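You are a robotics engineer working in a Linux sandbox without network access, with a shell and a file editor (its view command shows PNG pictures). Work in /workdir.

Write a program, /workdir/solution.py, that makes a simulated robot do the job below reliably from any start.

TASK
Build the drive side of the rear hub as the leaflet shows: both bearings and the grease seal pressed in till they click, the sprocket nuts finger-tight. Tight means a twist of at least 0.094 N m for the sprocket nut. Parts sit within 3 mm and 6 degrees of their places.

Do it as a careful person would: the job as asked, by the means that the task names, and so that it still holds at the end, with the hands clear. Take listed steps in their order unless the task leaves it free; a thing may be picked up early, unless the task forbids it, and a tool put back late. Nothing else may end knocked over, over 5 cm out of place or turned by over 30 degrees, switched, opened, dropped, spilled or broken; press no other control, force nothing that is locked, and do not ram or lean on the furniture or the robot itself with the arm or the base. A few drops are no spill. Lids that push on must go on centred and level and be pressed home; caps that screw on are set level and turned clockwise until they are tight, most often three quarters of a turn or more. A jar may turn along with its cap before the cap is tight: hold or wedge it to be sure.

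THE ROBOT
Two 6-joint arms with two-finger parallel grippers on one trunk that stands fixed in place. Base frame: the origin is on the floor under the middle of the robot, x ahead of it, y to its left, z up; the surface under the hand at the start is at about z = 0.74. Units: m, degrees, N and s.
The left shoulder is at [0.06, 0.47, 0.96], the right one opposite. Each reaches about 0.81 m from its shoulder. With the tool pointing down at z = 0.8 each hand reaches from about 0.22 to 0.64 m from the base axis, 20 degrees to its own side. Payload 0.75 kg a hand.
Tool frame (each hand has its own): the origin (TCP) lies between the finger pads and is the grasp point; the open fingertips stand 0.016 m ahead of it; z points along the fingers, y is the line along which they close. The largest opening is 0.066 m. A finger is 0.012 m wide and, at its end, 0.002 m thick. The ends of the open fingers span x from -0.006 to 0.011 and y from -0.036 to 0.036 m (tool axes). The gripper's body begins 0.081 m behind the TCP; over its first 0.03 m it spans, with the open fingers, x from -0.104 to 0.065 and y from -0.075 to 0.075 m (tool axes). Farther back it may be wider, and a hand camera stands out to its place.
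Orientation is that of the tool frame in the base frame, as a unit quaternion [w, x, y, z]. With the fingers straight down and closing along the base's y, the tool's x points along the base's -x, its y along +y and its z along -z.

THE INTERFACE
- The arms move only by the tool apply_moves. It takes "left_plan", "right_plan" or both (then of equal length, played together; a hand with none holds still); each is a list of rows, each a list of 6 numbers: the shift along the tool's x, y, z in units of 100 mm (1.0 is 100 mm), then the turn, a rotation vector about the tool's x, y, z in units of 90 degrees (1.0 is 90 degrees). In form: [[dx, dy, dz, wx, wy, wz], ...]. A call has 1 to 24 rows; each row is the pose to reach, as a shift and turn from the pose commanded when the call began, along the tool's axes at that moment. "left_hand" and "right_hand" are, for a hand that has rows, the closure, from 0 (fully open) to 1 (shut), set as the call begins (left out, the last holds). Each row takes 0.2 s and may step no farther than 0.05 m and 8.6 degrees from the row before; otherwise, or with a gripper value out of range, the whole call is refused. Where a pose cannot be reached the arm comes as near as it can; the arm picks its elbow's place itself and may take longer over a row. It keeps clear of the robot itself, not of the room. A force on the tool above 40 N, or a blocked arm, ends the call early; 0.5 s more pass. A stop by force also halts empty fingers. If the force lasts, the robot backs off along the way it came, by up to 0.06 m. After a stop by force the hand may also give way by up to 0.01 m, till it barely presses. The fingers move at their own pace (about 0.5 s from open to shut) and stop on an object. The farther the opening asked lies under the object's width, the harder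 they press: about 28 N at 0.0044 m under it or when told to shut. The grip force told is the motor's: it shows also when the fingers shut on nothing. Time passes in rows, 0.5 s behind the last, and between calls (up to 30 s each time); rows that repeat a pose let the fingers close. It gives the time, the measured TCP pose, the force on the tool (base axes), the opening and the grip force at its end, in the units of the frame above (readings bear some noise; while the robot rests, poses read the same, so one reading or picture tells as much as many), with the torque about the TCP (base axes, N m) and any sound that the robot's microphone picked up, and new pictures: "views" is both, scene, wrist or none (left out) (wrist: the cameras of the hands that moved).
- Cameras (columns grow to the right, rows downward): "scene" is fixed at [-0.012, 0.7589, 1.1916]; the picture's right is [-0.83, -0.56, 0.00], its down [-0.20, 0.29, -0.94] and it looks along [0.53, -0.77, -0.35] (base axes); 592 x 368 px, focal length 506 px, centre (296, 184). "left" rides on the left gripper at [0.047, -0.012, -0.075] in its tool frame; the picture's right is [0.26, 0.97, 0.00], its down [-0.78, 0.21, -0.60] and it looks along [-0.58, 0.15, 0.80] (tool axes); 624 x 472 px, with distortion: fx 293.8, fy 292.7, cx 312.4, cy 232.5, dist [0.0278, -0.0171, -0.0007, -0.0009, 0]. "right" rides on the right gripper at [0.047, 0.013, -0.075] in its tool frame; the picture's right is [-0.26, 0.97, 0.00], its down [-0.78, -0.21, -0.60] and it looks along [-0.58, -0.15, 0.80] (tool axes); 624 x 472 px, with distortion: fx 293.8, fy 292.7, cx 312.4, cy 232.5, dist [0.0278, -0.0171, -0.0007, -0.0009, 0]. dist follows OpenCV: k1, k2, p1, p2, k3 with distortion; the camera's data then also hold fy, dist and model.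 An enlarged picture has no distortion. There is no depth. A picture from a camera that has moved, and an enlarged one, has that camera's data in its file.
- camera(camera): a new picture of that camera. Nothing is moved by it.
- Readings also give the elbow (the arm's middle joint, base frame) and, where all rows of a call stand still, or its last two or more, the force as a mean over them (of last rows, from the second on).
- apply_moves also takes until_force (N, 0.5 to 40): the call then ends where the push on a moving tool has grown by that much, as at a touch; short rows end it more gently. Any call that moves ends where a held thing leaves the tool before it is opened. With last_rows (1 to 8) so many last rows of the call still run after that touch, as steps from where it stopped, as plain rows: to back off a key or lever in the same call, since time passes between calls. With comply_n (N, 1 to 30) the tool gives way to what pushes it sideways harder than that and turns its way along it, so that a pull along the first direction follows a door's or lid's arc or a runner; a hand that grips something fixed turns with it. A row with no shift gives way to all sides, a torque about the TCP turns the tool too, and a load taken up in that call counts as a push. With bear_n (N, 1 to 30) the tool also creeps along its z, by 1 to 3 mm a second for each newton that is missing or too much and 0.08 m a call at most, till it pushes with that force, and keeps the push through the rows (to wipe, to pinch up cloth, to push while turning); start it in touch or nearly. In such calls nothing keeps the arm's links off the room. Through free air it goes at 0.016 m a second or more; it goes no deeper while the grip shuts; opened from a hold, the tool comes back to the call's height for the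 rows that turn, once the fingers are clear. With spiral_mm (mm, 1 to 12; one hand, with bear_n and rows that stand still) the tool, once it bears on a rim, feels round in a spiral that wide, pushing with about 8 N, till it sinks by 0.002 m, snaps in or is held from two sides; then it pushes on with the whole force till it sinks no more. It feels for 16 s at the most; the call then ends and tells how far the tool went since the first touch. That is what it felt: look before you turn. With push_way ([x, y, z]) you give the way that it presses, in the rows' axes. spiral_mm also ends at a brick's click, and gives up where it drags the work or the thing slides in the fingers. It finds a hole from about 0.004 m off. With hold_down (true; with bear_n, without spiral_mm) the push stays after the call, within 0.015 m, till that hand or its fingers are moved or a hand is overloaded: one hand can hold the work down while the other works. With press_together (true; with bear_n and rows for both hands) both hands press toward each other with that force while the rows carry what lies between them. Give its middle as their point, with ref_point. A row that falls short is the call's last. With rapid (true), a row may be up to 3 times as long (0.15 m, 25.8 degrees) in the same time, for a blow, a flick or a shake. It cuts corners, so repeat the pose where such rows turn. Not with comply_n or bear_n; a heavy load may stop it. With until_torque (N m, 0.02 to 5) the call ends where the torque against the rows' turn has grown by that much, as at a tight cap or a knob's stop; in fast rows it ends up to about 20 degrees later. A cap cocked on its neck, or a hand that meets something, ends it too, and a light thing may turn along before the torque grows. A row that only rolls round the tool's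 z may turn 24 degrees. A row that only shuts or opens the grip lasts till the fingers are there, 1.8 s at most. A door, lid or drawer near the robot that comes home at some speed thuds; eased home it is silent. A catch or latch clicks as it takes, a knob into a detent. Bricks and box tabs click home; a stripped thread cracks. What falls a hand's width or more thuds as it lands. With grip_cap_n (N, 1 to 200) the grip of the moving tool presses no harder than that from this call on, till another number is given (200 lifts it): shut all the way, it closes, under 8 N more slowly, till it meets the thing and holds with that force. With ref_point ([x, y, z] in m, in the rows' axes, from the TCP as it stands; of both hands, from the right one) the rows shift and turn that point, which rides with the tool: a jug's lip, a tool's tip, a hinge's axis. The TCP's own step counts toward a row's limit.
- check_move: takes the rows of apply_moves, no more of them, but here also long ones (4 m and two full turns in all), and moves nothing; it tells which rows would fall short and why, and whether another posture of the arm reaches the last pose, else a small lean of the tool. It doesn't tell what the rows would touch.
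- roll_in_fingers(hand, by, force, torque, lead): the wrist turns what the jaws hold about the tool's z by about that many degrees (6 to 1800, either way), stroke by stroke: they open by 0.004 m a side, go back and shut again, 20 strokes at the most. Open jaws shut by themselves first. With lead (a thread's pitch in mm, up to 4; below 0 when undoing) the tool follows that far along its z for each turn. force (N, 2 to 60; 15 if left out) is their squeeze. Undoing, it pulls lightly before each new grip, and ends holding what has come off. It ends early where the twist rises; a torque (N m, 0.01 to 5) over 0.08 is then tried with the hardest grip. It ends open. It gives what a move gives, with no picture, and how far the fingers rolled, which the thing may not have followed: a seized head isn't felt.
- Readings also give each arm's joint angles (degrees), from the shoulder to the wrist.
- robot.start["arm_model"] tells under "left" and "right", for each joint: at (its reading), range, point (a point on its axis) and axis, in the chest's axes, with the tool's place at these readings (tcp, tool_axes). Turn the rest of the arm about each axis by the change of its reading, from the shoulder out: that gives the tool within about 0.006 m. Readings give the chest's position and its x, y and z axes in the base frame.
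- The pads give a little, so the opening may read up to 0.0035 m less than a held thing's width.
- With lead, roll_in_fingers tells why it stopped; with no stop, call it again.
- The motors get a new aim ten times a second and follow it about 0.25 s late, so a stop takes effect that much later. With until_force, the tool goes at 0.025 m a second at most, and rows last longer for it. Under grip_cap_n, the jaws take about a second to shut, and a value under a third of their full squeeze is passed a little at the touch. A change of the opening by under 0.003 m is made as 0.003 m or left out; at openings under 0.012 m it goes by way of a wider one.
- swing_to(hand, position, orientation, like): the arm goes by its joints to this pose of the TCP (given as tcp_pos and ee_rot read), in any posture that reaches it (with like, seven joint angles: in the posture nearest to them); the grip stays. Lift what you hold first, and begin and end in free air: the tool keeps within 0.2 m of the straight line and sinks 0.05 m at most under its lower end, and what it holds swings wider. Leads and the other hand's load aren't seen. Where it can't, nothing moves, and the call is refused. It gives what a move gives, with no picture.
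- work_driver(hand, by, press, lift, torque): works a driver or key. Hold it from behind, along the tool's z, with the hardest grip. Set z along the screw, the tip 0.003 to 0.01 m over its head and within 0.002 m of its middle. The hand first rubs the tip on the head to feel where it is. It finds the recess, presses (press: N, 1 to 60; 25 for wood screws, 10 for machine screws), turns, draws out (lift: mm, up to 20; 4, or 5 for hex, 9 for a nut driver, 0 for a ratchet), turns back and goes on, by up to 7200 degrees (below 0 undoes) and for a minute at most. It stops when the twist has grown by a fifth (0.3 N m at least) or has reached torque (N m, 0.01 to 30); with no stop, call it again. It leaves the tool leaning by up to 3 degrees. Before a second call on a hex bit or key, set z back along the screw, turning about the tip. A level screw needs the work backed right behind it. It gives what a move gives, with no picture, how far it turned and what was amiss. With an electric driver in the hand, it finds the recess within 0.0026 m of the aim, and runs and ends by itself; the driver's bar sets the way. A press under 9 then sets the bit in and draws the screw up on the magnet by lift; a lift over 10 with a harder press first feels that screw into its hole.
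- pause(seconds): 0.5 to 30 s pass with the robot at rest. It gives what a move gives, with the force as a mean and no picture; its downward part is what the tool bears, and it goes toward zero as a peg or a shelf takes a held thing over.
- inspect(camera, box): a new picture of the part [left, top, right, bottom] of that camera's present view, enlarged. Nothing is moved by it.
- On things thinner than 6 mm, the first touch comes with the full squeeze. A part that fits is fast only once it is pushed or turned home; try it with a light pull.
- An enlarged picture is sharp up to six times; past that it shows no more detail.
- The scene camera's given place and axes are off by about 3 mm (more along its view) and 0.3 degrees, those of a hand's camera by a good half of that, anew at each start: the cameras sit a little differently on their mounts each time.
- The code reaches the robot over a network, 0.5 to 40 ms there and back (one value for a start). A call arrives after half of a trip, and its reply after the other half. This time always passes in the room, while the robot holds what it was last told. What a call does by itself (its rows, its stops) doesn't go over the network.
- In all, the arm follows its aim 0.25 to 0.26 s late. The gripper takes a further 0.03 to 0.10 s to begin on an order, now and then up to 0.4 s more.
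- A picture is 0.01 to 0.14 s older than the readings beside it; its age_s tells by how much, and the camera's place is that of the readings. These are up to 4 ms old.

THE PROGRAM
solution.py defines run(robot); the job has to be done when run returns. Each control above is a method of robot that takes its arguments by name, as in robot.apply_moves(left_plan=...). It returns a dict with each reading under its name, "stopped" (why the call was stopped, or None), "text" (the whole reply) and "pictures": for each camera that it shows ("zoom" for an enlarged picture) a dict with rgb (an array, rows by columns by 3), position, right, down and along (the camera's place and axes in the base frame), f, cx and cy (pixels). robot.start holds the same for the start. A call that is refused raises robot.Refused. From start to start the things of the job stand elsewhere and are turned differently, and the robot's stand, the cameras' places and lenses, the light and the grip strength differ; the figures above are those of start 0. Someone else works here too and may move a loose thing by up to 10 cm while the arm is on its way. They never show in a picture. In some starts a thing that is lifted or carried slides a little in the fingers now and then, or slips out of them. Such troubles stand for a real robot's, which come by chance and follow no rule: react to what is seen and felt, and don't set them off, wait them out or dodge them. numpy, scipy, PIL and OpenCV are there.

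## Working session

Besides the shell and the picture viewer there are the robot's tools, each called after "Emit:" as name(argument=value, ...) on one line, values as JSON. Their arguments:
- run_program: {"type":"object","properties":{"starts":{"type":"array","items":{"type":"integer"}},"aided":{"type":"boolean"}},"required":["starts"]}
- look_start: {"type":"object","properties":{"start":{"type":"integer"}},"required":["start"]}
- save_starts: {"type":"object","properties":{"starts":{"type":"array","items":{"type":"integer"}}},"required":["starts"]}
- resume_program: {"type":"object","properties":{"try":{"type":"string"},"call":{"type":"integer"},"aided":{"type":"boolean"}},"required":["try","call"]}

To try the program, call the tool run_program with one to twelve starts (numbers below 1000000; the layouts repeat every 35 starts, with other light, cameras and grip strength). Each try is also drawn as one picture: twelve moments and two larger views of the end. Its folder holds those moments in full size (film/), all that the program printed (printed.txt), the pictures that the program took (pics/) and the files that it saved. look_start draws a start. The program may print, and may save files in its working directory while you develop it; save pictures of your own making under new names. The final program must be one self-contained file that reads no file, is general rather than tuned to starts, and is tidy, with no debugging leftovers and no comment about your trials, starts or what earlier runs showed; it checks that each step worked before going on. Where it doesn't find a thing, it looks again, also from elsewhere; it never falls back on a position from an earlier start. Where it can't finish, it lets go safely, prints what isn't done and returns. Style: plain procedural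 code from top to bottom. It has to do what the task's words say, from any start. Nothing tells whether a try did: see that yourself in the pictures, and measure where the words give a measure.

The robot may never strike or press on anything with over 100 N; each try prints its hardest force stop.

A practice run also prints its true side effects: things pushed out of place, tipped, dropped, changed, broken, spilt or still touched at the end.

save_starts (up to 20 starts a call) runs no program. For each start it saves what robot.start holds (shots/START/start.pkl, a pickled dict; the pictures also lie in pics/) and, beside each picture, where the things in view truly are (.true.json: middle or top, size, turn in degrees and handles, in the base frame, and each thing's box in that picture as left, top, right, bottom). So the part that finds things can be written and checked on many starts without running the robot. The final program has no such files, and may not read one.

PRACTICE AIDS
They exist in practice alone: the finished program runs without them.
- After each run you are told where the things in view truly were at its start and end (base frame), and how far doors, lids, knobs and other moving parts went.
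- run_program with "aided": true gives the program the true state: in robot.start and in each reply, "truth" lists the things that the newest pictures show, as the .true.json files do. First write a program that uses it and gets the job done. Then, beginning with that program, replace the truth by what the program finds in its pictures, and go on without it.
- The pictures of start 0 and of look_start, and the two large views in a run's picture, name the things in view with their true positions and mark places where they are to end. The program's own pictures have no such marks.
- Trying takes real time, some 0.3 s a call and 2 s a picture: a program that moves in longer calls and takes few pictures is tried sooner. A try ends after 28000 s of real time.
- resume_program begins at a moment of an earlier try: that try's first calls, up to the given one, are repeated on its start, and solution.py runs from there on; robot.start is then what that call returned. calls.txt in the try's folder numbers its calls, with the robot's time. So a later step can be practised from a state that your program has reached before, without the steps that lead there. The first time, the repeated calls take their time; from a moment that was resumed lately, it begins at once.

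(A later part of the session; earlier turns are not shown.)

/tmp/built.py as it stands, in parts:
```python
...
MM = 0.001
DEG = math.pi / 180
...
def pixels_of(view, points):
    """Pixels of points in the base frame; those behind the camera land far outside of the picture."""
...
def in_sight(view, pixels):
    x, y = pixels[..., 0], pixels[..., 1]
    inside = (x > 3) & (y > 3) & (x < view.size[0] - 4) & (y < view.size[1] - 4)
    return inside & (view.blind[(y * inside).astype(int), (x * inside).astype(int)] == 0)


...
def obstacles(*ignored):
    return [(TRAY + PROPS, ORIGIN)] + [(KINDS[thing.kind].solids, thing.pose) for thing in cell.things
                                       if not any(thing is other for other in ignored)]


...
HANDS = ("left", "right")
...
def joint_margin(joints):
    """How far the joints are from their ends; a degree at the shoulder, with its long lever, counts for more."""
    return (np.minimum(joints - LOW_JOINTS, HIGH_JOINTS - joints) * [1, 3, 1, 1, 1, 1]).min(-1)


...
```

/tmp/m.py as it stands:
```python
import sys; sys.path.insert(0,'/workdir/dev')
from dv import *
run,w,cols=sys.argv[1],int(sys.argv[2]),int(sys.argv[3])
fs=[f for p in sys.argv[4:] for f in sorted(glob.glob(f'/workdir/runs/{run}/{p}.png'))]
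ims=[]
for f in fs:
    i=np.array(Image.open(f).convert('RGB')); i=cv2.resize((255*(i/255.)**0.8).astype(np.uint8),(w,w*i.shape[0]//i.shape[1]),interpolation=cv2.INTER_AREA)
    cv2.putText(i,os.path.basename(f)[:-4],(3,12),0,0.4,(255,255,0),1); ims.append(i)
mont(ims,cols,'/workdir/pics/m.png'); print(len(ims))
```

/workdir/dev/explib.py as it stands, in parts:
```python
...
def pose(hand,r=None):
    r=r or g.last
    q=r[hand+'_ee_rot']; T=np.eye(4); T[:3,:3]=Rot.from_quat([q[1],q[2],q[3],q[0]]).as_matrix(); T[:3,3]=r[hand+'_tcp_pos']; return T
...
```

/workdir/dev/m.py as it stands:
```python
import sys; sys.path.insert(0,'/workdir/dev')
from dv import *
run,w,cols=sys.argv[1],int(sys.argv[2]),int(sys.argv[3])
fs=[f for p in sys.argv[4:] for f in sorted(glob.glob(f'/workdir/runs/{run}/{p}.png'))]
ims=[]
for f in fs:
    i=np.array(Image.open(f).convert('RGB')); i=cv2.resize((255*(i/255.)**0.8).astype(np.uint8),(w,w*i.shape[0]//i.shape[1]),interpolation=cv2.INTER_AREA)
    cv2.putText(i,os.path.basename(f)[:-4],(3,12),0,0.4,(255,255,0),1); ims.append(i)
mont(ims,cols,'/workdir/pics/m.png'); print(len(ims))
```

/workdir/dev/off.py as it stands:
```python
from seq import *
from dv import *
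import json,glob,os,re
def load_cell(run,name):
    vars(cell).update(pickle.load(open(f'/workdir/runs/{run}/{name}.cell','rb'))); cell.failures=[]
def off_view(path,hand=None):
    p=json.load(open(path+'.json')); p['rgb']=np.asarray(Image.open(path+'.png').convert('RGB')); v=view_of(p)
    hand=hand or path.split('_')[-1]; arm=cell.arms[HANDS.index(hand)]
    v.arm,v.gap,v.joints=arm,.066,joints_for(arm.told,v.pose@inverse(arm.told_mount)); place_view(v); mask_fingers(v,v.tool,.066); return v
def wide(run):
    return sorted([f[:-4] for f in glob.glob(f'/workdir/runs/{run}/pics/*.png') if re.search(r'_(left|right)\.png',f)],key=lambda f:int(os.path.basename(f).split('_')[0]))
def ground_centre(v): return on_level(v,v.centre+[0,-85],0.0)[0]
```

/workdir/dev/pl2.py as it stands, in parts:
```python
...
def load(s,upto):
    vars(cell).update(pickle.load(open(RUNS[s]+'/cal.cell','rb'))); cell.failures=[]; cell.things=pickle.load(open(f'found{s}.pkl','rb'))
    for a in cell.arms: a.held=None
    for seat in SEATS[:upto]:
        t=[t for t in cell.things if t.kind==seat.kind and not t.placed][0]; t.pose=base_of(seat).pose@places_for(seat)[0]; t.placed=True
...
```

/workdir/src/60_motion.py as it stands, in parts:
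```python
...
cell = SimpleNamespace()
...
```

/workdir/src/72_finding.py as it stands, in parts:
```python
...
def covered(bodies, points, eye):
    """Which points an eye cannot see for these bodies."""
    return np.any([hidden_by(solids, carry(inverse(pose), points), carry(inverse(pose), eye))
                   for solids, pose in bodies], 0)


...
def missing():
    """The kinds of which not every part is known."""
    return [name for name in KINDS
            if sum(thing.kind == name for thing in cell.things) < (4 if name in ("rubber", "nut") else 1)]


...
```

```bash
cd /workdir; for s in 111 112 113 114 115 116 117 118 119 120 121; do echo "== $s: $(grep -c 'PICK FAILED' runs/083_start$s/log.txt) pickfail, $(grep -c 'SET DOWN FAILED' runs/083_start$s/log.txt) setfail, $(grep -c 'NOT HOME' runs/083_start$s/log.txt) nothome, $(grep -c 'left the tool' runs/083_start$s/log.txt) left, $(grep -c thud runs/083_start$s/log.txt) thud, $(grep -c 'snap' runs/083_start$s/log.txt) snap; pockets $(grep pockets runs/083_start$s/log.txt); twists $(grep twist runs/083_start$s/log.txt | awk '{printf "%s/%s ",$2,$3}')"; done
```

```text
== 111: 0 pickfail, 0 setfail, 0 nothome, 2 left, 0 thud, 3 snap; pockets    pockets [1.12, 1.15, 1.04, 1.07]; twists 0.29/0.29 0.39/0.3 0.3/0.21 -0.01/0.1 -0.02/0.13 0.01/0.14 0.13/0.45 0.07/0.04 0.32/0.22 
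== 112: 4 pickfail, 1 setfail, 0 nothome, 5 left, 0 thud, 3 snap; pockets    pockets [1.17, 1.11, 1.08, 1.03]; twists 0.0/0.12 0.25/0.27 -0.06/0.02 0.05/0.36 0.08/0.08 0.37/0.27 0.23/0.13 0.25/0.23 
== 113: 1 pickfail, 0 setfail, 0 nothome, 0 left, 0 thud, 3 snap; pockets    pockets [1.1, 1.05, 1.1, 0.99]; twists 0.15/0.24 0.18/0.08 0.2/0.21 0.02/0.03 0.36/0.31 0.32/0.21 0.03/0.13 0.26/0.35 
== 114: 1 pickfail, 0 setfail, 0 nothome, 2 left, 0 thud, 3 snap; pockets    pockets [1.11, 1.01, 1.1, 1.11]; twists 0.17/0.3 0.31/0.27 0.38/0.32 0.18/0.09 0.1/0.06 0.32/0.32 0.38/0.26 0.29/0.19 
== 115: 2 pickfail, 0 setfail, 0 nothome, 5 left, 0 thud, 3 snap; pockets    pockets [1.13, 1.06, 1.15, 1.04]; twists 0.27/0.16 0.28/0.39 0.31/0.35 0.23/0.23 0.17/0.24 0.39/0.24 
== 116: 1 pickfail, 0 setfail, 0 nothome, 0 left, 0 thud, 3 snap; pockets    pockets [1.16, 1.08, 1.04, 1.12]; twists 0.29/0.31 0.29/0.33 0.31/0.37 0.37/0.23 0.25/0.18 0.1/-0.03 0.3/0.18 
== 117: 2 pickfail, 2 setfail, 0 nothome, 3 left, 0 thud, 3 snap; pockets    pockets [1.14, 1.1, 1.09, 1.15]; twists 0.1/0.01 0.24/0.18 0.25/0.18 0.29/0.21 0.23/0.12 0.27/0.23 0.34/0.28 0.27/0.25 
== 118: 2 pickfail, 0 setfail, 0 nothome, 1 left, 0 thud, 3 snap; pockets    pockets [1.13, 1.08, 1.13, 1.08]; twists 0.25/0.33 0.29/0.27 0.31/0.3 0.3/0.15 0.4/0.34 0.22/0.2 0.12/0.04 0.35/0.36 
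== 119: 2 pickfail, 0 setfail, 0 nothome, 3 left, 0 thud, 3 snap; pockets    pockets [1.11, 1.02, 1.06, 1.18]; twists 0.08/0.25 0.29/0.47 0.1/0.09 0.19/0.17 0.03/0.01 0.33/0.21 0.04/-0.02 0.19/0.16 
== 120: 1 pickfail, 0 setfail, 1 nothome, 1 left, 0 thud, 3 snap; pockets    pockets [1.01, 1.15, 0.99, 1.08]; twists 0.11/0.0 0.36/0.51 0.02/0.02 0.4/0.25 0.02/0.0 0.24/0.16 0.11/0.04 0.26/0.25 
== 121: 0 pickfail, 0 setfail, 0 nothome, 0 left, 0 thud, 3 snap; pockets    pockets [1.14, 1.18, 1.0, 1.03]; twists 0.08/0.21 0.27/0.2 0.02/-0.09 0.33/0.43 0.25/0.2 0.36/0.32 -0.02/-0.07 0.36/0.19 
```

```bash
cd /workdir; grep -n "rubber" runs/083_start122/fits.txt | head -30; sed -n 7p runs/083_start122/log.txt; ls runs/083_start122/pics | wc -l; ls runs/083_start122/pics | grep -E "_(left|right).png" | head -80 | tr '\n' ' '; cat src/72_finding.py
```

```text
23:  f023 c261 see_resting rubber share 0.87 n374 d [3.1, 2.9, 1.4] [-0.2, -0.2, -0.2]
24:  f024 c370 see_resting rubber share 0.99 n394 d [0.2, -0.4, -0.1] [-0.1, -0.2, 0.0]
25:  f025 c377 see_held rubber share 0.73 n297 d [0.3, 1.0, -0.7] [3.9, 0.2, 0.5]
27:  f027 c381 see_held rubber share 0.66 n294 d [-1.3, 0.5, -0.3] [1.4, 3.7, -0.5]
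28:  f028 c381 see_held rubber share 0.74 n298 d [-1.7, 2.2, -1.5] [7.5, 3.9, -0.7]
29:  f029 c388 see_held rubber share 0.75 n284 d [0.0, 0.4, 0.7] [1.0, 0.4, -0.3]
31:  f031 c394 see_placed rubber share 0.86 n387 d [1.0, 0.2, 0.8] [-0.2, 0.1, -0.5]
32:  f032 c396 see_resting rubber share 0.95 n354 d [0.6, -0.0, 2.0] [0.2, -0.0, 0.0]
33:  f033 c507 see_resting rubber share 0.95 n361 d [0.4, -0.5, 0.0] [-0.1, -0.1, -0.0]
34:  f034 c517 see_held rubber share 0.79 n278 d [-0.1, -0.1, -0.9] [-1.2, -0.3, 0.3]
36:  f036 c521 see_held rubber share 0.77 n273 d [-0.0, 0.0, 0.0] [0.2, 0.0, 0.1]
37:  f037 c526 see_held rubber share 0.74 n267 d [0.3, -0.1, 0.4] [-0.5, -1.0, 0.3]
39:  f039 c532 see_placed rubber share 0.82 n375 d [-0.9, 0.3, 0.9] [0.2, 0.1, 0.6]
40:  f040 c534 see_resting rubber share 0.99 n397 d [0.3, 0.3, 1.1] [0.1, -0.3, -0.1]
41:  f041 c543 see_held rubber share 0.71 n316 d [0.3, 0.5, -0.9] [2.4, -0.1, -0.2]
42:  f042 c543 see_held rubber share 0.75 n295 d [-2.4, -0.5, -2.1] [-0.0, 8.6, -0.2]
44:  f044 c548 see_held rubber share 0.76 n319 d [0.3, -0.1, -0.8] [-0.3, -0.7, 4.5]
45:  f045 c554 see_held rubber share 0.78 n316 d [0.0, 0.0, -0.1] [0.1, 0.0, -0.0]
47:  f047 c559 see_placed rubber share 0.89 n327 d [-0.3, 1.3, 0.8] [-0.3, -0.0, 0.9]
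carrier [46, -185, 20] t0 0.96 | sprocket [-107, -271, 13] t0 0.93 | seal [-64, -422, -5] t0 1.00 | carrier bearing [79, -302, 6] t0 0.92 | nut [-176, -122, 5] t0 0.91 | nut [-176, 40, 5] t0 0.90 | nut [46, 151, 5] t0 0.90 | rubber [-127, 227, 10] t0 0.94 | rubber [-35, 212, 10] t0 0.91 | rubber [-35, 150, 10] t0 0.95 | driver [-139, 300, 31] t0 0.92 | rubber [-35, 336, 10] t0 0.96 | O-ring [70, 300, 15] t0 0.99 | tube [152, 361, 1] t90 0.80 | sleeve [-99, 155, 7] t1 0.96 | nut [92, 176, 5] t0 0.89 | hub bearing [-196, 151, 4] t25 0.90 | collar [142, 219, 3] t90 0.81
530
000_left.png 000_right.png 007_left.png 033_right.png 054_right.png 

# ---------------------------------------------------------------- finding the loose parts

# Per paint: weights on the logarithms of red, green and blue that make it stand out, by how much it has to, and
# the parts that it may belong to.
PAINTS = {"red": ((1, -1, 0), 0.17, ("hub bearing", "seal")),
          "yellow": ((0.5, 0.5, -1), 0.3, ("nut", "sleeve", "driver")),
          "blue": ((-1, 0, 1), 0.16, ("carrier bearing", "collar")),
          "green": ((-1, 1, 0), 0.12, ("O-ring",)),
          "dark": ((-1 / 3,) * 3, 0.22, ("rubber", "tube", "collar")),
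          "bright": ((1 / 3,) * 3, 0.2, ("collar",))}
# The angles about their y axis by which parts may have fallen over.
FALLS = {"tube": (90,), "collar": (90,), "hub bearing": (90,), "carrier bearing": (90,), "seal": (90,),
         "sleeve": (106, 180), "nut": (90, 180), "rubber": (-90, -180)}
# The large parts show as circles: radius, height, and whether the edges there run along the circle or across it.
CIRCLES = {"sprocket": ((27.7, 5, 1), (68.5, 5, -1)), "carrier": ((62.5, 21, 1), (26.9, 38.4, 1), (20.2, 38.7, 1))}
PATCHES = [np.array([x, y, 0]) for k, y in enumerate((-0.36, -0.175, 0, 0.175, 0.35))
           for x in (-0.175, -0.025, 0.125)[::1 - 2 * (k % 2)]]


def tints_of(view, pixels):
    return np.log(sample(view.rgb, pixels).astype(np.float32) + 8)


def blobs_in(view, centre, reach, keenness):
    """Small patches of colour within reach of a point on the tray, as (paint, place), strongest first."""
    steps = np.arange(-reach - 50 * MM, reach + 50 * MM, MM)
    ground = centre + np.stack(np.meshgrid(steps, steps, [0], indexing="ij"), -1)[:, :, 0]
    pixels = pixels_of(view, ground)
    tints, seen = cv2.GaussianBlur(tints_of(view, pixels), (0, 0), 0.8), in_sight(view, pixels)
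    wanted = seen & (np.abs(ground - centre).max(-1) < reach) & (ground[..., 0] > TABLE_EDGE - 10 * MM)
    wanted &= (ground[..., 0] < 185 * MM) | (keenness > 1)
    blobs = []
    for paint, (weights, least, _) in PAINTS.items():
        tint = tints @ np.float32(weights)
        plain = np.max([cv2.morphologyEx(tint, cv2.MORPH_OPEN, np.ones(size)) for size in ((47, 47), (1, 95), (95, 1))], 0)
        strength = cv2.GaussianBlur((tint - plain) * seen, (0, 0), 3.5) * keenness / least
        peaks = wanted & (strength > 1) & (strength == cv2.dilate(strength, np.ones((21, 21))))
        blobs += [(value, paint, place) for value, place in zip(strength[peaks], ground[peaks])]
    return [blob[1:] for blob in sorted(blobs, key=lambda blob: -blob[0])]


def resting_poses(name, centre, reach):
    """The poses in which a large, flat part would come to rest with its middle over places round a point: on the bare
    tray, and on whatever is known to be there."""
    kind, step = KINDS[name], 3 * MM
    count, rim = round(reach / step), math.ceil(kind.reach / step) + 1
    steps = np.arange(-count - rim, count + rim + 1) * step
    grid = centre * [1, 1, 0] + np.stack(np.meshgrid(steps, steps, [0], indexing="ij"), -1)[:, :, 0]
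    ground = cv2.dilate(ground_under(grid.reshape(-1, 3), obstacles()).reshape(grid.shape[:2]), np.ones((2, 2)))
    underside = kind.skin[kind.skin[:, 2] < kind.spots[0, 2] - 1.5 * MM] - UP * kind.height / 2
    underside = underside[np.unique(np.round(underside / (7 * MM)), axis=0, return_index=True)[1]]
    leans = np.array([turn(heading(azimuth) * tilt * DEG) for tilt in (0, 5, 10, *range(17, 82, 7))
                      for azimuth in np.linspace(0, 2 * math.pi, min(1 + tilt, 30), endpoint=False)])
    heights = np.full((len(leans), 2 * count + 1, 2 * count + 1), -1.0)
    for height, lean in zip(heights, leans):
        points = underside @ lean.T
        for (i, j), z in zip(np.round(points[:, :2] / step).astype(int) + rim, points[:, 2]):
            np.maximum(height, ground[i:i + len(height), j:j + len(height)] - z, out=height)
    flat, propped = np.tile(np.eye(4), (2, heights[0].size, 1, 1))
    flat[:, :3, 3] = grid[rim:-rim, rim:-rim].reshape(-1, 3)
    propped[:, :3, :3] = leans[heights.argmin(0).ravel()]
    propped[:, :3, 3] = flat[:, :3, 3] + heights.min(0).reshape(-1, 1) * UP
    return np.vstack([flat[propped[:, 2, 3] < kind.height / 2 + 25 * MM], propped @ pose_of(-UP * kind.height / 2)])


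def circles_in(view, name, poses):
    """For poses of a large part, how well a picture shows its circles so. Seen edge on they tell little."""
    radial, axes, scores = spin(2, np.arange(0, 360, 11.25) * DEG)[:, :, 0], np.swapaxes(poses[:, :3, :3], 1, 2), 0.0
    for radius, height, sign in CIRCLES[name]:
        points = (radius * radial + height * UP) * MM @ axes + poses[:, None, :3, 3]
        pixels, normals = drawn(view, points, np.cross(UP, radial) @ axes, ORIGIN)
        scores += sign * agreement(view, pixels, normals, 2).mean(1) / len(CIRCLES[name])
    return scores * np.abs((poses[:, :3, 2] * unit(poses[:, :3, 3] - view.pose[:3, 3])).sum(1)) ** 0.6


def covered(bodies, points, eye):
    """Which points an eye cannot see for these bodies."""
    return np.any([hidden_by(solids, carry(inverse(pose), points), carry(inverse(pose), eye))
                   for solids, pose in bodies], 0)


def has_its_paint(view, name, pose, screens):
    """Whether a part that lay so would stand out from its surroundings in its own colour."""
    kind, middle, eye = KINDS[name], middle_of(name, pose), view.pose[:3, 3]
    paints = [paint for paint, (_, _, names) in PAINTS.items() if name in names]
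    if not paints:
        return True
    steps = np.linspace(-1, 1, 40) * (kind.reach + 4 * MM)
    points = middle + np.stack(np.meshgrid(steps, steps, [0.0]), -1).reshape(-1, 3) @ view.pose[:3, :3].T
    points = points[in_sight(view, pixels_of(view, points)) & ~covered(screens[1:], points, eye)]
    own = covered([(kind.solids, pose)], 2 * points - eye, eye)
    if own.sum() < 20 or own.all():
        return False
    weights, least, _ = PAINTS[paints[-1]]
    tints = tints_of(view, pixels_of(view, points))
    if paints == ["dark"] and np.ptp(np.median(tints[own], 0)) > 0.4:
        return False
    steel = name in ("hub bearing", "carrier bearing", "collar")
    contrast = np.quantile(tints[own] @ weights, 0.75 if steel else 0.4) - np.median(tints[~own] @ weights)
    return contrast > (-0.1 if name == "collar" else least)


def ground_under(points, bodies=None):
    """The height of the table, the tray or the work (or else of these bodies) under each point; the tray's very edges
    don't count."""
    ground = floor_under(points, -1.5 * MM)
    for solids, pose in bodies or obstacles(*[thing for thing in cell.things if not thing.placed]):
        for solid in solids:
            hull = carry(pose, solid.points)[:, :2]
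            near = np.flatnonzero(np.all((points[:, :2] > hull.min(0)) & (points[:, :2] < hull.max(0)), 1))
            if len(near):
                above = carry(inverse(pose), points[near] * [1, 1, 0] + UP)
                ground[near] = np.maximum(ground[near], 1 - first_hit(solid, above, np.tile(-pose[2, :3], (len(near), 1))))
    return ground


def grounded(view, name, pose, most=1.0):
    """Slide a part along the line of sight, by no more than `most`, to where it rests on what is under it."""
    ray = middle_of(name, pose) - view.pose[:3, 3]
    points = carry(pose, KINDS[name].skin)
    points = points[:, None] + np.array([[1, 1, 0], [-1, -1, 0], [1, -1, 0], [-1, 1, 0]]) * MM
    gaps = points[:, 0, 2] - ground_under(points.reshape(-1, 3)).reshape(-1, 4).min(1)
    gap = gaps[gaps > -most].min(initial=most)
    return shifted(pose, -ray / ray[2] * gap) if gap < most else pose


def lying(name, fall):
    """The rotation of a part that has fallen over by so many degrees; a nut falls on one of its flats."""
    return spin(1, fall * DEG) @ spin(2, 30 * DEG * (name == "nut"))


def lies_of(name, fine):
    """The rotations in which a part can lie on a flat top, for each side that it can lie on."""
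    kind = KINDS[name]
    upright = spin(2, np.arange(0, 360 / kind.folds, fine) * DEG if kind.folds else [0.0])
    anyhow = spin(2, np.arange(0, 180 if kind.flips else 360, fine) * DEG)
    return [upright] + [(upright if abs(fall) == 180 else anyhow) @ lying(name, fall) for fall in FALLS.get(name, ())]


def leans_at(name, place, keen):
    """The rotations in which a part can lean over a step in the ground at a place; in a keen search, on anything."""
    around, step = spin(2, np.arange(0, 360, 15) * DEG)[:, :, 0], 3 if KINDS[name].folds else 2
    heights = ground_under(place + around * (KINDS[name].reach + 4 * MM))
    leans = [axis * lean for axis in around[::step] for lean in range(15, 80, 7 * step)] if keen else []
    if np.ptp(heights) > 3 * MM:
        leans += [unit(np.cross(heights @ around, UP)) * lean for lean in (15, 27, 40)]
    return [[turn(lean * DEG) @ upright for upright in lies_of(name, 15)[0] for lean in leans]] if leans else []


def recognise(view, name, place, doubt, keen):
    """The best fit of a part that rests at the height of a place, its middle within `doubt` of the sight line to it."""
    kind, screens, eye = KINDS[name], obstacles(), view.pose[:3, 3]
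    scale = view.focal[0] / np.linalg.norm(place - eye)

    def best_of(rotations, tilt):
        poses = []
        for rotation in rotations:
            height = -((kind.skin - UP * kind.height / 2) @ rotation[2]).min()
            middle = on_level(view, pixels_of(view, place), place[2] + height)[0]
            poses.append(pose_of(middle, rotation) @ pose_of(-UP * kind.height / 2))

        def firm_for(pose):
            return firmness(np.array([8, 8, 4 + keen * tilt]) * MM, np.array([tilt, tilt, 12]) * DEG,
                            pivot=middle_of(name, pose) - pose[:3, 3])
        return best_fit(view, kind.solids, poses, firm_for, screens, doubt * scale, 3,
                        50 if doubt > 0.5 * kind.reach else 120)

    found = best_of(lies_of(name, 10)[0], 1)
    others = [(lies, 1) for lies in lies_of(name, 10)[1:]] + [(leans, 10) for leans in leans_at(name, place, keen)]
    for rotations, tilt in others:
        if found.share < 0.93:
            other = best_of(rotations, tilt)
            found = other if other.evidence > found.evidence + 0.015 * tilt * abs(found.evidence) else found
    leaning = keen and 0.1 < abs(found.pose[2, 2]) < 0.99
    found.kind, found.pose, found.placed = name, grounded(view, name, found.pose, 4 * MM if leaning else 1.0), False
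    twins = [pixels_of(view, middle_of(name, thing.pose)) for thing in cell.things + [found] if thing.kind == name]
    ghost = any(np.linalg.norm(twin - twins[-1]) < 0.5 * kind.reach * scale for twin in twins[:-1])
    unlikely = middle_of(name, found.pose)[2] < TABLE - 5 * MM or leaning and name == "collar" and found.share < 0.85
    if found.count < 40 or ghost or unlikely or not has_its_paint(view, name, found.pose, screens):
        found.share, found.evidence = 0.0, -1.0
    return found


def gap_between(thing, other):
    points = carry(inverse(other.pose) @ thing.pose, KINDS[thing.kind].skin)
    return min(distance_to(solid, points).min() for solid in KINDS[other.kind].solids)


def overlaps(thing, others):
    """Whether a part would take up the room of one of some others."""
    return any(np.linalg.norm(middle_of(thing.kind, thing.pose) - middle_of(other.kind, other.pose)) < 8 * MM
               or gap_between(thing, other) < -3 * MM for other in others)


def missing():
    """The kinds of which not every part is known."""
    return [name for name in KINDS
            if sum(thing.kind == name for thing in cell.things) < (4 if name in ("rubber", "nut") else 1)]


def sight_onto(view, place):
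    """Where the line of sight to a place meets the table, the tray or a known thing, and whether it is a thing."""
    eye = view.pose[:3, 3]
    way = on_level(view, pixels_of(view, place), floor_under(place))[0] - eye
    hits = [first_hit(solid, carry(inverse(pose), eye[None]), (way @ pose[:3, :3])[None])[0]
            for solids, pose in obstacles() for solid in solids]
    return eye + way * min(1.0, *hits), min(hits[len(TRAY + PROPS):]) < 1


def fit_large(view, name, pose):
    """The best fit of a large part near a pose, turned anyhow about its axis."""
    middle = middle_of(name, pose)
    tilt = 3 if pose[2, 2] > 0.995 else 8

    def firm_for(start):
        return firmness(4 * MM, np.array([tilt, tilt, 12]) * DEG, start[:3, :3], middle - pose[:3, 3])
    found = best_fit(view, KINDS[name].solids, [pose @ pose_of(rotation=yaw) for yaw in lies_of(name, 3)[0]], firm_for,
                     obstacles(), 4 * MM * view.focal[0] / np.linalg.norm(middle - view.pose[:3, 3]), 3, 120)
    found.kind, found.pose, found.placed = name, grounded(view, name, found.pose, 6 * MM), False
    return found


def find_large(view, name, centre, reach, guesses=()):
    """The best fit of a large part within reach of a point, tried where its circles show best."""
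    poses, fits = resting_poses(name, centre, reach), [fit_large(view, name, pose) for pose in guesses]
    scores = circles_in(view, name, poses)
    while not fits or len(fits) < 4 and scores.max() > 0.12 and not any(found.share > 0.85 and found.evidence > 0.4
                                                                        for found in fits):
        best = poses[scores.argmax()]
        fits.append(fit_large(view, name, best))
        scores[np.linalg.norm(poses[:, :3, 3] - best[:3, 3], axis=1) < 12 * MM] = 0
    return max(fits, key=lambda found: found.evidence)


def search_large(arm, centre):
    """Look round a point for the sprocket and the carrier, and from close by at what may be them."""
    view = look(arm)
    for name in sorted(set(CIRCLES) & set(missing())):
        rough = find_large(view, name, centre, 0.18)
        middle = middle_of(name, rough.pose)
        if rough.evidence > 0.05 and look_down_on(arm, middle, 0.26):
            adopt(find_large(look(arm, middle, 0.095), name, middle, 0.02, [rough.pose]), 0.6)


def identify(arm, rough, keen, names=()):
    """Tell from an enlarged picture what lies where a part was roughly found, and how."""
    middle, kind = middle_of(rough.kind, rough.pose), KINDS[rough.kind]
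    view = look(arm, middle, kind.reach + 12 * MM)
    under = on_level(view, pixels_of(view, middle), carry(rough.pose, kind.skin)[:, 2].min())[0]
    rivals = [name for name in KINDS if name in names or 0.7 < KINDS[name].reach / kind.reach < 1.4]
    fits = [recognise(view, name, under, 0.4 * kind.reach, keen and name in missing()) for name in rivals]
    return max(fits, key=lambda found: found.evidence)


def search_patch(arm, centre, hopes, keenness):
    """Add to the hopes what looks like a missing small part round a point. A keen search also looks on top of things."""
    view, keen = look(arm, centre, 0.125), keenness > 1
    for paint, place in blobs_in(view, centre, 0.1, keenness):
        names, likely = PAINTS[paint][2], [hope for hope in hopes if hope.share > 0.75]
        place, on_thing = sight_onto(view, place)
        if on_thing and not keen or likely and covered([(KINDS[hope.kind].solids, hope.pose) for hope in likely],
                                                       place[None], view.pose[:3, 3])[0]:
            continue
        fits = [recognise(view, name, place, 0.9 * KINDS[name].reach, keen) for name in names if name in missing()]
        rough = max(fits, key=lambda found: found.evidence, default=None)
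        telling = keen and paint not in ("dark", "bright")
        if rough and rough.share > 0.45 and not overlaps(rough, likely + ([] if telling else cell.things)):
            found = identify(arm, rough, keen, names)
            if not adopt(found, 0.88) and found.share > (0.45 if found.kind == "collar" else 0.55):
                hopes.append(found)


def adopt(found, least):
    """Take a fit for a missing part if it is good enough and there is room for it. Tells whether it was taken."""
    good = found.share > least and found.kind in missing() and not overlaps(found, cell.things)
    if good:
        cell.things.append(found)
    return good


def arm_for(place):
    return min(cell.arms, key=lambda arm: np.linalg.norm(arm.true.shoulder - place) + 0.08 * arm.parked)


def search(names, places, keenness, slant=0.0):
    """Look round these places in turn until no part of these kinds is missing. What is left in doubt is then looked
    at from close by."""
    hopes = []
    for centre in places:
        wanted, arm = set(missing()) & set(names), arm_for(centre)
        if wanted & set(CIRCLES) and look_down_on(arm, centre, 0.3, slant):
            search_large(arm, centre)
        if wanted - set(CIRCLES) and look_down_on(arm, centre, 0.3, slant):
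            search_patch(arm, centre, hopes, keenness)
    for hope in sorted(hopes, key=lambda each: -each.share):
        if hope.kind in missing() and not overlaps(hope, cell.things):
            middle = middle_of(hope.kind, hope.pose)
            arm = arm_for(middle)
            close = identify(arm, hope, keenness > 1) if look_down_on(arm, middle, 0.18, 20 * DEG) else hope
            print('   doubt', hope.kind, round(hope.share, 2), np.round(middle / MM), '->', close.kind, round(close.share, 2), np.round(middle_of(close.kind, close.pose) / MM))  #D
            adopt(close if close.share > hope.share - 0.1 else hope, 0.62 if close.share > 0.5 else 0.8)


def search_again(names, near):
    """Look for missing parts of these kinds from some places outward, and then once more from other sides."""
    patches = sorted(PATCHES, key=lambda patch: np.linalg.norm(patch - near[0]))
    for places in ([place * [1, 1, 0] for place in near], patches[:4], patches[4:]):
        search(names, places, 1.2)
    search(names, [patch + np.array([20, 50, 0]) * MM for patch in patches], 1.7, 25 * DEG)


def find_again(thing):
    """Forget where a part and those that touch it were, and look there and wherever it may have left the hand."""
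    near, cell.mishaps = [middle_of(thing.kind, thing.pose)] + cell.mishaps[:2], []
    lost = [other for other in cell.things if other is thing or not other.placed and gap_between(thing, other) < 6 * MM]
    cell.things = [other for other in cell.things if not any(other is each for each in lost)]
    search_again([other.kind for other in lost], near)
```

```bash
cd /workdir; python3 dev/m.py 083_start122 420 3 f023 f032 f033 f024 pics/000_scene pics/000_left
```

```text
6
```

View /workdir/pics/m.png

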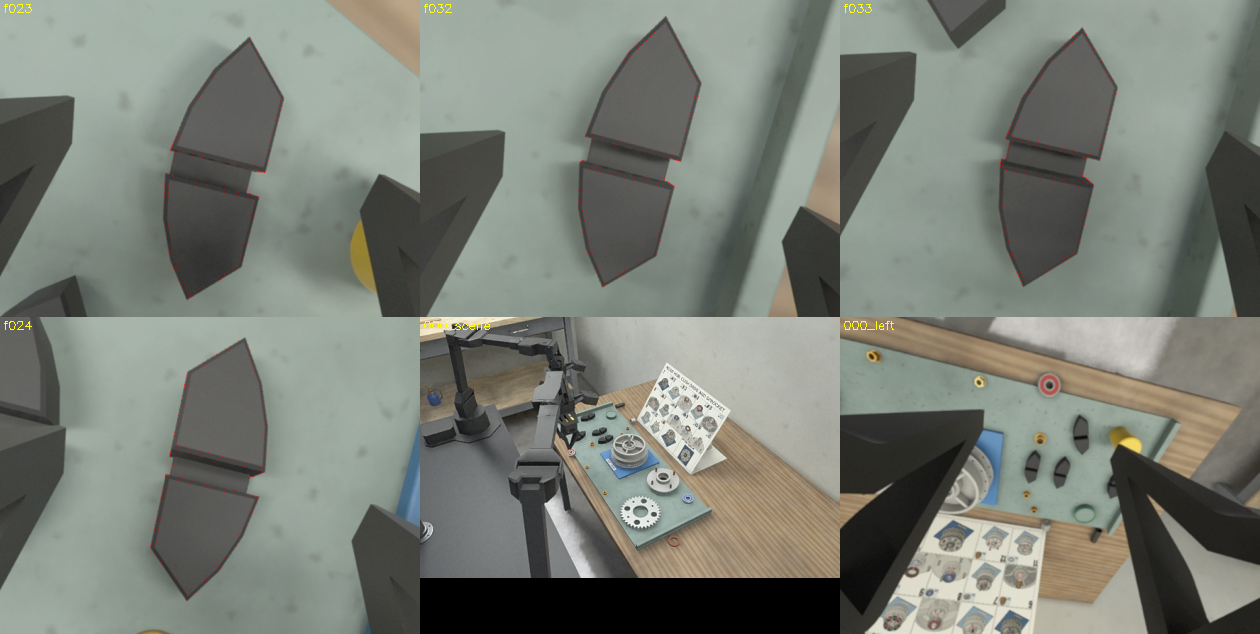

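```bash
cd /workdir; sed -n 255,300p runs/083_start122/calls.txt | cut -c1-150; ls runs/083_start122/pics | grep png | sed -n 95,150p | tr '\n' ' '
```

```text
255 529.9 s apply_moves
256 530.8 s apply_moves
257 530.8 s inspect
258 531.1 s inspect
259 537.8 s apply_moves
260 540.7 s apply_moves
261 540.7 s inspect
262 541.9 s apply_moves
263 542.6 s apply_moves
264 543.5 s apply_moves
265 544.2 s apply_moves
266 545.1 s apply_moves
267 545.9 s apply_moves
268 546.6 s apply_moves
269 547.3 s apply_moves
270 548.0 s apply_moves
271 548.8 s apply_moves
272 549.5 s apply_moves
273 550.2 s apply_moves
274 550.9 s apply_moves
275 551.8 s apply_moves
276 552.7 s apply_moves
277 554.5 s apply_moves
278 556.2 s apply_moves
279 556.2 s inspect
280 578.7 s apply_moves
281 578.7 s inspect
282 586.4 s apply_moves
283 586.4 s inspect
284 619.9 s apply_moves
285 620.0 s inspect
286 627.1 s apply_moves
287 627.1 s inspect
288 656.1 s apply_moves
289 656.1 s inspect
290 664.5 s apply_moves
291 664.5 s inspect
292 696.4 s apply_moves
293 696.4 s inspect
294 727.3 s apply_moves
295 727.3 s inspect
296 746.9 s apply_moves
297 746.9 s inspect
298 755.2 s inspect
299 771.6 s inspect
300 807.0 s apply_moves
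175_zoom.png 178_zoom.png 187_zoom.png 190_zoom.png 199_zoom.png 200_zoom.png 202_zoom.png 204_zoom.png 216_zoom.png 219_zoom.png 220_zoom.png 223_zoom.png 229_zoom.png 236_zoom.png 237_zoom.png 239_zoom.png 254_zoom.png 255_zoom.png 257_zoom.png 265_zoom.png 268_zoom.png 269_zoom.png 275_zoom.png 282_zoom.png 283_zoom.png 286_zoom.png 298_zoom.png 299_zoom.png 302_zoom.png 320_zoom.png 323_zoom.png 325_zoom.png 328_zoom.png 330_zoom.png 333_zoom.png 335_zoom.png 338_zoom.png 340_zoom.png 343_zoom.png 344_zoom.png 345_zoom.png 351_zoom.png 352_zoom.png 355_zoom.png 356_zoom.png 358_zoom.png 359_zoom.png 360_zoom.png 362_zoom.png 364_zoom.png 365_zoom.png 368_zoom.png 371_zoom.png 375_zoom.png 377_zoom.png 380_zoom.png 
```

```bash
cd /workdir; python3 dev/m.py 083_start122 420 3 pics/323_zoom pics/325_zoom pics/328_zoom pics/330_zoom pics/333_zoom pics/335_zoom; cat src/70_looking.py | sed -n 1,110p
```

```text
6


# ---------------------------------------------------------------- looking, and learning the arms' errors from the hub

def look(arm, centre=None, radius=0.0):
    """A picture from the hand's camera, enlarged on a ball if one is given; its pose is corrected. The places
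    that later pictures give, against that of the first since a reading, show how the arm has crept."""
    optics, share = arm.optics, 1.0
    if centre is not None:
        optics.pose = tool_of(arm) @ arm.mount
        rim = pixels_of(optics, centre + radius * np.vstack([optics.pose[:3, :2].T, -optics.pose[:3, :2].T]))
        share = np.clip((np.ptp(rim, axis=0) / optics.size).max(), 1 / 6, 1)
    if share > 0.9:
        view = view_of(cell.robot.camera(camera=arm.hand)["pictures"][arm.hand])
    else:
        half = optics.size / 2 * share
        middle = np.clip((rim.min(0) + rim.max(0)) / 2, half, optics.size - half)
        box = [round(v) for v in np.r_[middle - half, middle + half]]
        view = view_of(cell.robot.inspect(camera=arm.hand, box=box)["pictures"]["zoom"])
    if arm.read_mount is None:
        arm.read_mount = inverse(tool_at(arm.told, arm.joints)) @ view.pose
    arm.joints = joints_for(arm.told, view.pose @ inverse(arm.read_mount))
    view.arm, view.gap, view.joints = arm, arm.gap, arm.joints
    place_view(view)
    mask_fingers(view, view.tool, arm.gap)
    return view


def place_view(view):
    view.tool = tool_of(view.arm, view.joints)
    view.pose = view.tool @ view.arm.mount


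def viewpoints(arm, target, distances, spot=-16 * DEG):
    """Joint readings that show a point in the part of the picture that the fingers leave free, the angle of
    each line of sight from the vertical, and its length."""
    azimuth, slant, roll, distance = (grid.ravel() for grid in np.meshgrid(
        np.arange(0, 360, 20) * DEG, np.arange(0, 61, 10) * DEG, np.arange(0, 360, 20) * DEG, distances))
    sight = spin(2, azimuth) @ spin(1, math.pi - slant) @ spin(2, roll)
    cameras = np.tile(np.eye(4), (len(sight), 1, 1))
    cameras[:, :3, :3] = sight @ turn([spot, 0, 0])
    cameras[:, :3, 3] = target - sight[:, :, 2] * distance[:, None]
    tools = cameras @ inverse(arm.mount)
    joints = joints_for(arm.true, tools)
    good = (joint_margin(joints) > 3 * DEG) & (tools[:, 2, 2] < -0.5)
    return joints[good], slant[good], distance[good]


def effort(arm, joints):
    """About how long the way to these joint readings is, in metres at the tool."""
    return np.abs((joints - arm.joints) * [0.6, 0.6, 0.4, 0.33, 0.33, 0.33]).max(-1)


def first_clear(arm, joints, cost, needed):
    """The cheapest of these joint readings at which the hand is clear of everything, or None."""
    order = np.argsort(cost)
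    for batch in np.array_split(order, len(order) // 40 + 1):
        if len(batch):
            clear = room_for(arm, joints[batch], moving_balls(arm), obstacles(arm.held), needed) >= needed
            if clear.any():
                return joints[batch[clear.argmax()]]
    return None


def look_down_on(arm, target, distance, slant=0.0):
    """Bring the camera over a point. Tells whether a place for it was found."""
    take_turn(arm)
    joints, slants, distances = viewpoints(arm, target, distance * np.array([1, 1.15, 1.3, 1.5]))
    goal = first_clear(arm, joints, 3 * np.abs(slants - slant) + 6 * distances + 0.6 * effort(arm, joints), 60 * MM)
    return goal is not None and travel(arm, goal)


def wobble_at(view, point):
    """The covariance, about a point, of what the readings leave unknown of a camera's pose."""
    away = lever(point - view.tool[:3, 3] + view.arm.true.lengths[2] * view.tool[:3, 2])
    return away @ np.linalg.inv(firmness(0.4 * MM, 0.12 * DEG)) @ away.T


def take_sighting(view, found):
    """Note where a view showed the hub and its tray, and work out anew the errors of that arm and its camera."""
    arm, chain = view.arm, view.arm.true
    firm = np.linalg.inv(4 * np.linalg.inv(found.firm + firmness(0.1, 1.0)) + wobble_at(view, found.pose[:3, 3]))
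    arm.sightings.append((view.joints, inverse(view.pose) @ found.pose, firm))
    spread = np.r_[[0.3] * 3, np.array([0.3, 0.3, 20, 1e-3, 1, 1, 3, 2, 4]) * DEG, [1.8 * MM] * 3, [0.2 * DEG] * 3]
    for _ in range(3):
        normal = np.diag(1 / spread ** 2)
        pull = -normal @ np.r_[0, 0, 0, turn_vector(turn_onto(UP, chain.axes[:, 2]))[:2], 0, chain.offsets,
                               step_between(arm.told_mount, arm.mount)]
        for joints, seen, firm in arm.sightings:
            tool = tool_of(arm, joints)
            camera = tool @ arm.mount
            hub = camera @ seen
            slopes = np.hstack([lever(hub[:3, 3] - chain.shoulder), jacobian(chain, joints, hub[:3, 3]),
                                lever(hub[:3, 3] - camera[:3, 3]) @ np.kron(np.eye(2), tool[:3, :3])])
            miss = step_between(ORIGIN, hub)
            weight = firm / max(1.0, miss @ firm @ miss / 25) ** 0.5
            normal += slopes.T @ weight @ slopes
            pull -= slopes.T @ weight @ miss
        step = np.linalg.solve(normal, pull)
        chain.shoulder, chain.axes = chain.shoulder + step[:3], turn(step[3:6]) @ chain.axes
        chain.offsets, arm.mount = chain.offsets + step[6:12], nudged(arm.mount, step[12:])
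    place_view(view)


def search_hub(view):
    """The best fit of the hub anywhere on the table in a picture."""
    best, where = -1.0, ORIGIN
    steps = np.arange(-48, 49, 6) * MM
    shifts = np.stack(np.meshgrid(steps, steps, [0]), -1).reshape(-1, 3)
    for x, y in itertools.product(np.arange(-0.2, 0.21, 0.1), np.arange(-0.4, 0.41, 0.1)):
```

View /workdir/pics/m.png

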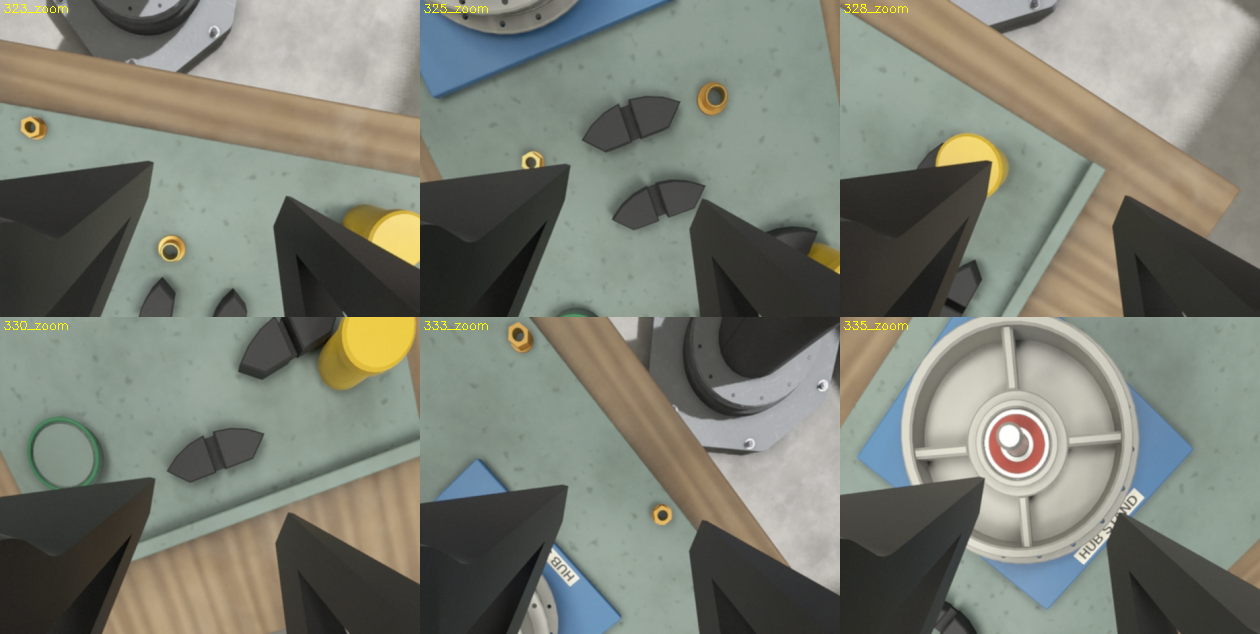

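```bash
cd /workdir; tail -45 runs/083_start122/calls.txt | tr '\n' ';' | cut -c1-1400; echo; ls runs/083_start122/pics | grep png | tail -24 | tr '\n' ' '; grep -h STOCK runs/083_start1*/log.txt; grep -h -A4 "PICK FAILED" runs/083_start1{11,12,13,14,15,16,17,18,19,20,21}/log.txt | grep "PICK FAILED\|refound" | cut -c1-120
```

```text
551 2940.3 s apply_moves;552 2941.4 s apply_moves;553 2944.3 s apply_moves;554 2944.3 s inspect;555 2946.3 s apply_moves;556 2948.2 s apply_moves;557 2949.1 s apply_moves;558 2949.1 s inspect;559 2949.3 s inspect;560 2951.5 s apply_moves;561 2951.5 s inspect;562 2982.6 s apply_moves;563 2982.6 s inspect;564 3014.1 s apply_moves;565 3014.1 s inspect;566 3032.3 s inspect;567 3056.8 s apply_moves;568 3056.8 s inspect;569 3065.2 s apply_moves;570 3068.2 s apply_moves;571 3068.2 s inspect;572 3072.3 s inspect;573 3106.4 s apply_moves;574 3109.2 s apply_moves;575 3109.2 s inspect;576 3121.2 s inspect;577 3134.7 s apply_moves;578 3138.1 s apply_moves;579 3138.1 s inspect;580 3173.4 s apply_moves;581 3174.3 s apply_moves;582 3177.3 s apply_moves;583 3177.3 s inspect;584 3212.4 s apply_moves;585 3215.0 s apply_moves;586 3215.0 s inspect;587 3247.5 s apply_moves;588 3249.9 s apply_moves;589 3249.9 s inspect;590 3256.8 s apply_moves;591 3256.8 s inspect;592 3269.7 s apply_moves;593 3271.9 s apply_moves;594 3271.9 s inspect;595 3304.6 s apply_moves;

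598_zoom.png 599_zoom.png 601_zoom.png 610_zoom.png 614_zoom.png 615_zoom.png 622_zoom.png 626_zoom.png 627_zoom.png 629_zoom.png 631_zoom.png 633_zoom.png 634_zoom.png 636_zoom.png 639_zoom.png 640_zoom.png 644_zoom.png 645_zoom.png 648_zoom.png 652_zoom.png 655_zoom.png 658_zoom.png 660_zoom.png 664_zoom.png STOCK True missing [] sim 352 real 1358 call 132 f0
STOCK True missing [] sim 296 real 1109 call 113 f0
STOCK True missing [] sim 378 real 1405 call 138 f0
STOCK True missing [] sim 292 real 1079 call 110 f0
STOCK True missing [] sim 309 real 1239 call 118 f0
STOCK True missing [] sim 307 real 1209 call 115 f0
STOCK True missing [] sim 399 real 1454 call 142 f0
STOCK True missing [] sim 324 real 1246 call 127 f0
STOCK True missing [] sim 279 real 1072 call 106 f0
STOCK True missing [] sim 344 real 1335 call 133 f0
STOCK True missing [] sim 436 real 1428 call 180 f0
STOCK True missing [] sim 366 real 1385 call 141 f0
   PICK FAILED 0.0 True
   refound ['carrier bearing [-160, -154, 6] t1 0.89'] sim 951 real 1837 call 572 f133
   PICK FAILED 0.0 True
   refound ['sprocket [-162, -153, 3] t0 0.96'] sim 1253 real 2161 call 818 f181
   PICK FAILED 0.0 True
   refound ['sprocket [-160, -161, 3] t0 0.96'] sim 1285 real 2192 call 837 f182
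   PICK FAILED 0.0 True
   refound ['sprocket [-158, -170, 7] t0 0.96'] sim 1310 real 2217 call 856 f183
   PICK FAILED 45.1 False
   refound ['hub bearing [128, 313, 4] t23 0.85'] sim 443 real 1474 call 185 f9
   PICK FAILED 0.0 True
   refound ['sprocket [-172, -147, 3] t0 0.92'] sim 1186 real 2103 call 770 f172
   PICK FAILED 0.0 True
   refound ['O-ring [70, 302, 16] t0 1.00'] sim 620 real 1628 call 345 f53
   PICK FAILED 0.0 True
   refound ['carrier bearing [-162, -156, 6] t0 0.94'] sim 856 real 1860 call 510 f89
   PICK FAILED 12.2 False
   refound ['O-ring [71, 300, 16] t0 1.00'] sim 602 real 1556 call 334 f52
   PICK FAILED 0.0 True
   refound ['rubber [64, 134, 10] t0 0.97', 'hub bearing [95, 164, 6] t0 0.93'] sim 509 real 1567 call 217 f10
   PICK FAILED 65.9 False
   refound ['sleeve [-155, -117, 7] t1 0.95'] sim 777 real 1831 call 422 f71
   PICK FAILED 3.2 True
   refound ['O-ring [-6, 143, 2] t0 1.00'] sim 634 real 1637 call 354 f91
   PICK FAILED 66.0 False
   refound ['collar [-72, 345, 10] t0 0.91'] sim 977 real 2063 call 638 f161
   PICK FAILED 0.0 True
   refound ['sprocket [-102, -273, 13] t0 0.91'] sim 957 real 1853 call 643 f159
   PICK FAILED 65.6 False
   refound ['nut [-134, -42, 5] t0 0.91'] sim 1620 real 2854 call 1021 f193
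   PICK FAILED 12.9 False
   refound ['O-ring [70, 300, 15] t0 1.00'] sim 653 real 1661 call 354 f82
```

```bash
cd /workdir/dev; export OMP_NUM_THREADS=1; cat > t_122.py <<'E'
from off import *
run='083_start122'
load_cell(run,'s4'); print([t.kind for t in cell.things if not t.placed], missing())
P=np.array([-108,282,10])*MM
fs=sorted(glob.glob(f'/workdir/runs/{run}/pics/*_zoom.png'),key=lambda f:int(os.path.basename(f).split('_')[0]))
for f in fs:
    n=int(os.path.basename(f).split('_')[0])
    if n<320: continue
    p=json.load(open(f[:-4]+'.json')); pos=np.array(p['position'])
    best=None
    for hand in HANDS:
        try: v=off_view(f[:-4],hand)
        except Exception as e: continue
        if joint_margin(v.joints)>-5*DEG:
            px=pixels_of(v,P[None]); 
            if hand=='left' and (0<px[0,0]<v.rgb.shape[1]) and (0<px[0,1]<v.rgb.shape[0]) and v.pose[2,2]<0: print(n,hand,np.round(px[0]),'free',in_sight(v,px)[0],'covered',covered(obstacles(),P[None],v.pose[:3,3])[0],'f',round(v.focal[0]))
E
timeout 200 python3 t_122.py
```

```text
['carrier', 'sprocket', 'seal', 'carrier bearing', 'nut', 'nut', 'nut', 'driver', 'O-ring', 'sleeve', 'nut', 'collar'] ['rubber']
320 left [403. 283.] free True covered False f 532
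323 left [481. 391.] free False covered False f 536
325 left [519. 371.] free False covered False f 534
328 left [137. 280.] free False covered True f 538
330 left [430.  31.] free True covered False f 538
375 left [174. 205.] free True covered False f 542
377 left [327. 460.] free True covered False f 542
380 left [529. 100.] free True covered False f 542
382 left [525. 374.] free False covered False f 546
469 left [292.  33.] free True covered False f 550
474 left [329.  68.] free True covered False f 1145
476 left [213. 381.] free True covered True f 540
480 left [459. 430.] free True covered False f 546
482 left [344. 460.] free True covered False f 546
524 left [526. 190.] free True covered False f 546
530 left [457. 412.] free True covered False f 544
532 left [174. 256.] free True covered False f 544
644 left [ 94. 357.] free True covered False f 546
645 left [293. 265.] free True covered False f 1356
658 left [ 76. 135.] free True covered False f 546
660 left [278. 431.] free True covered False f 550
```

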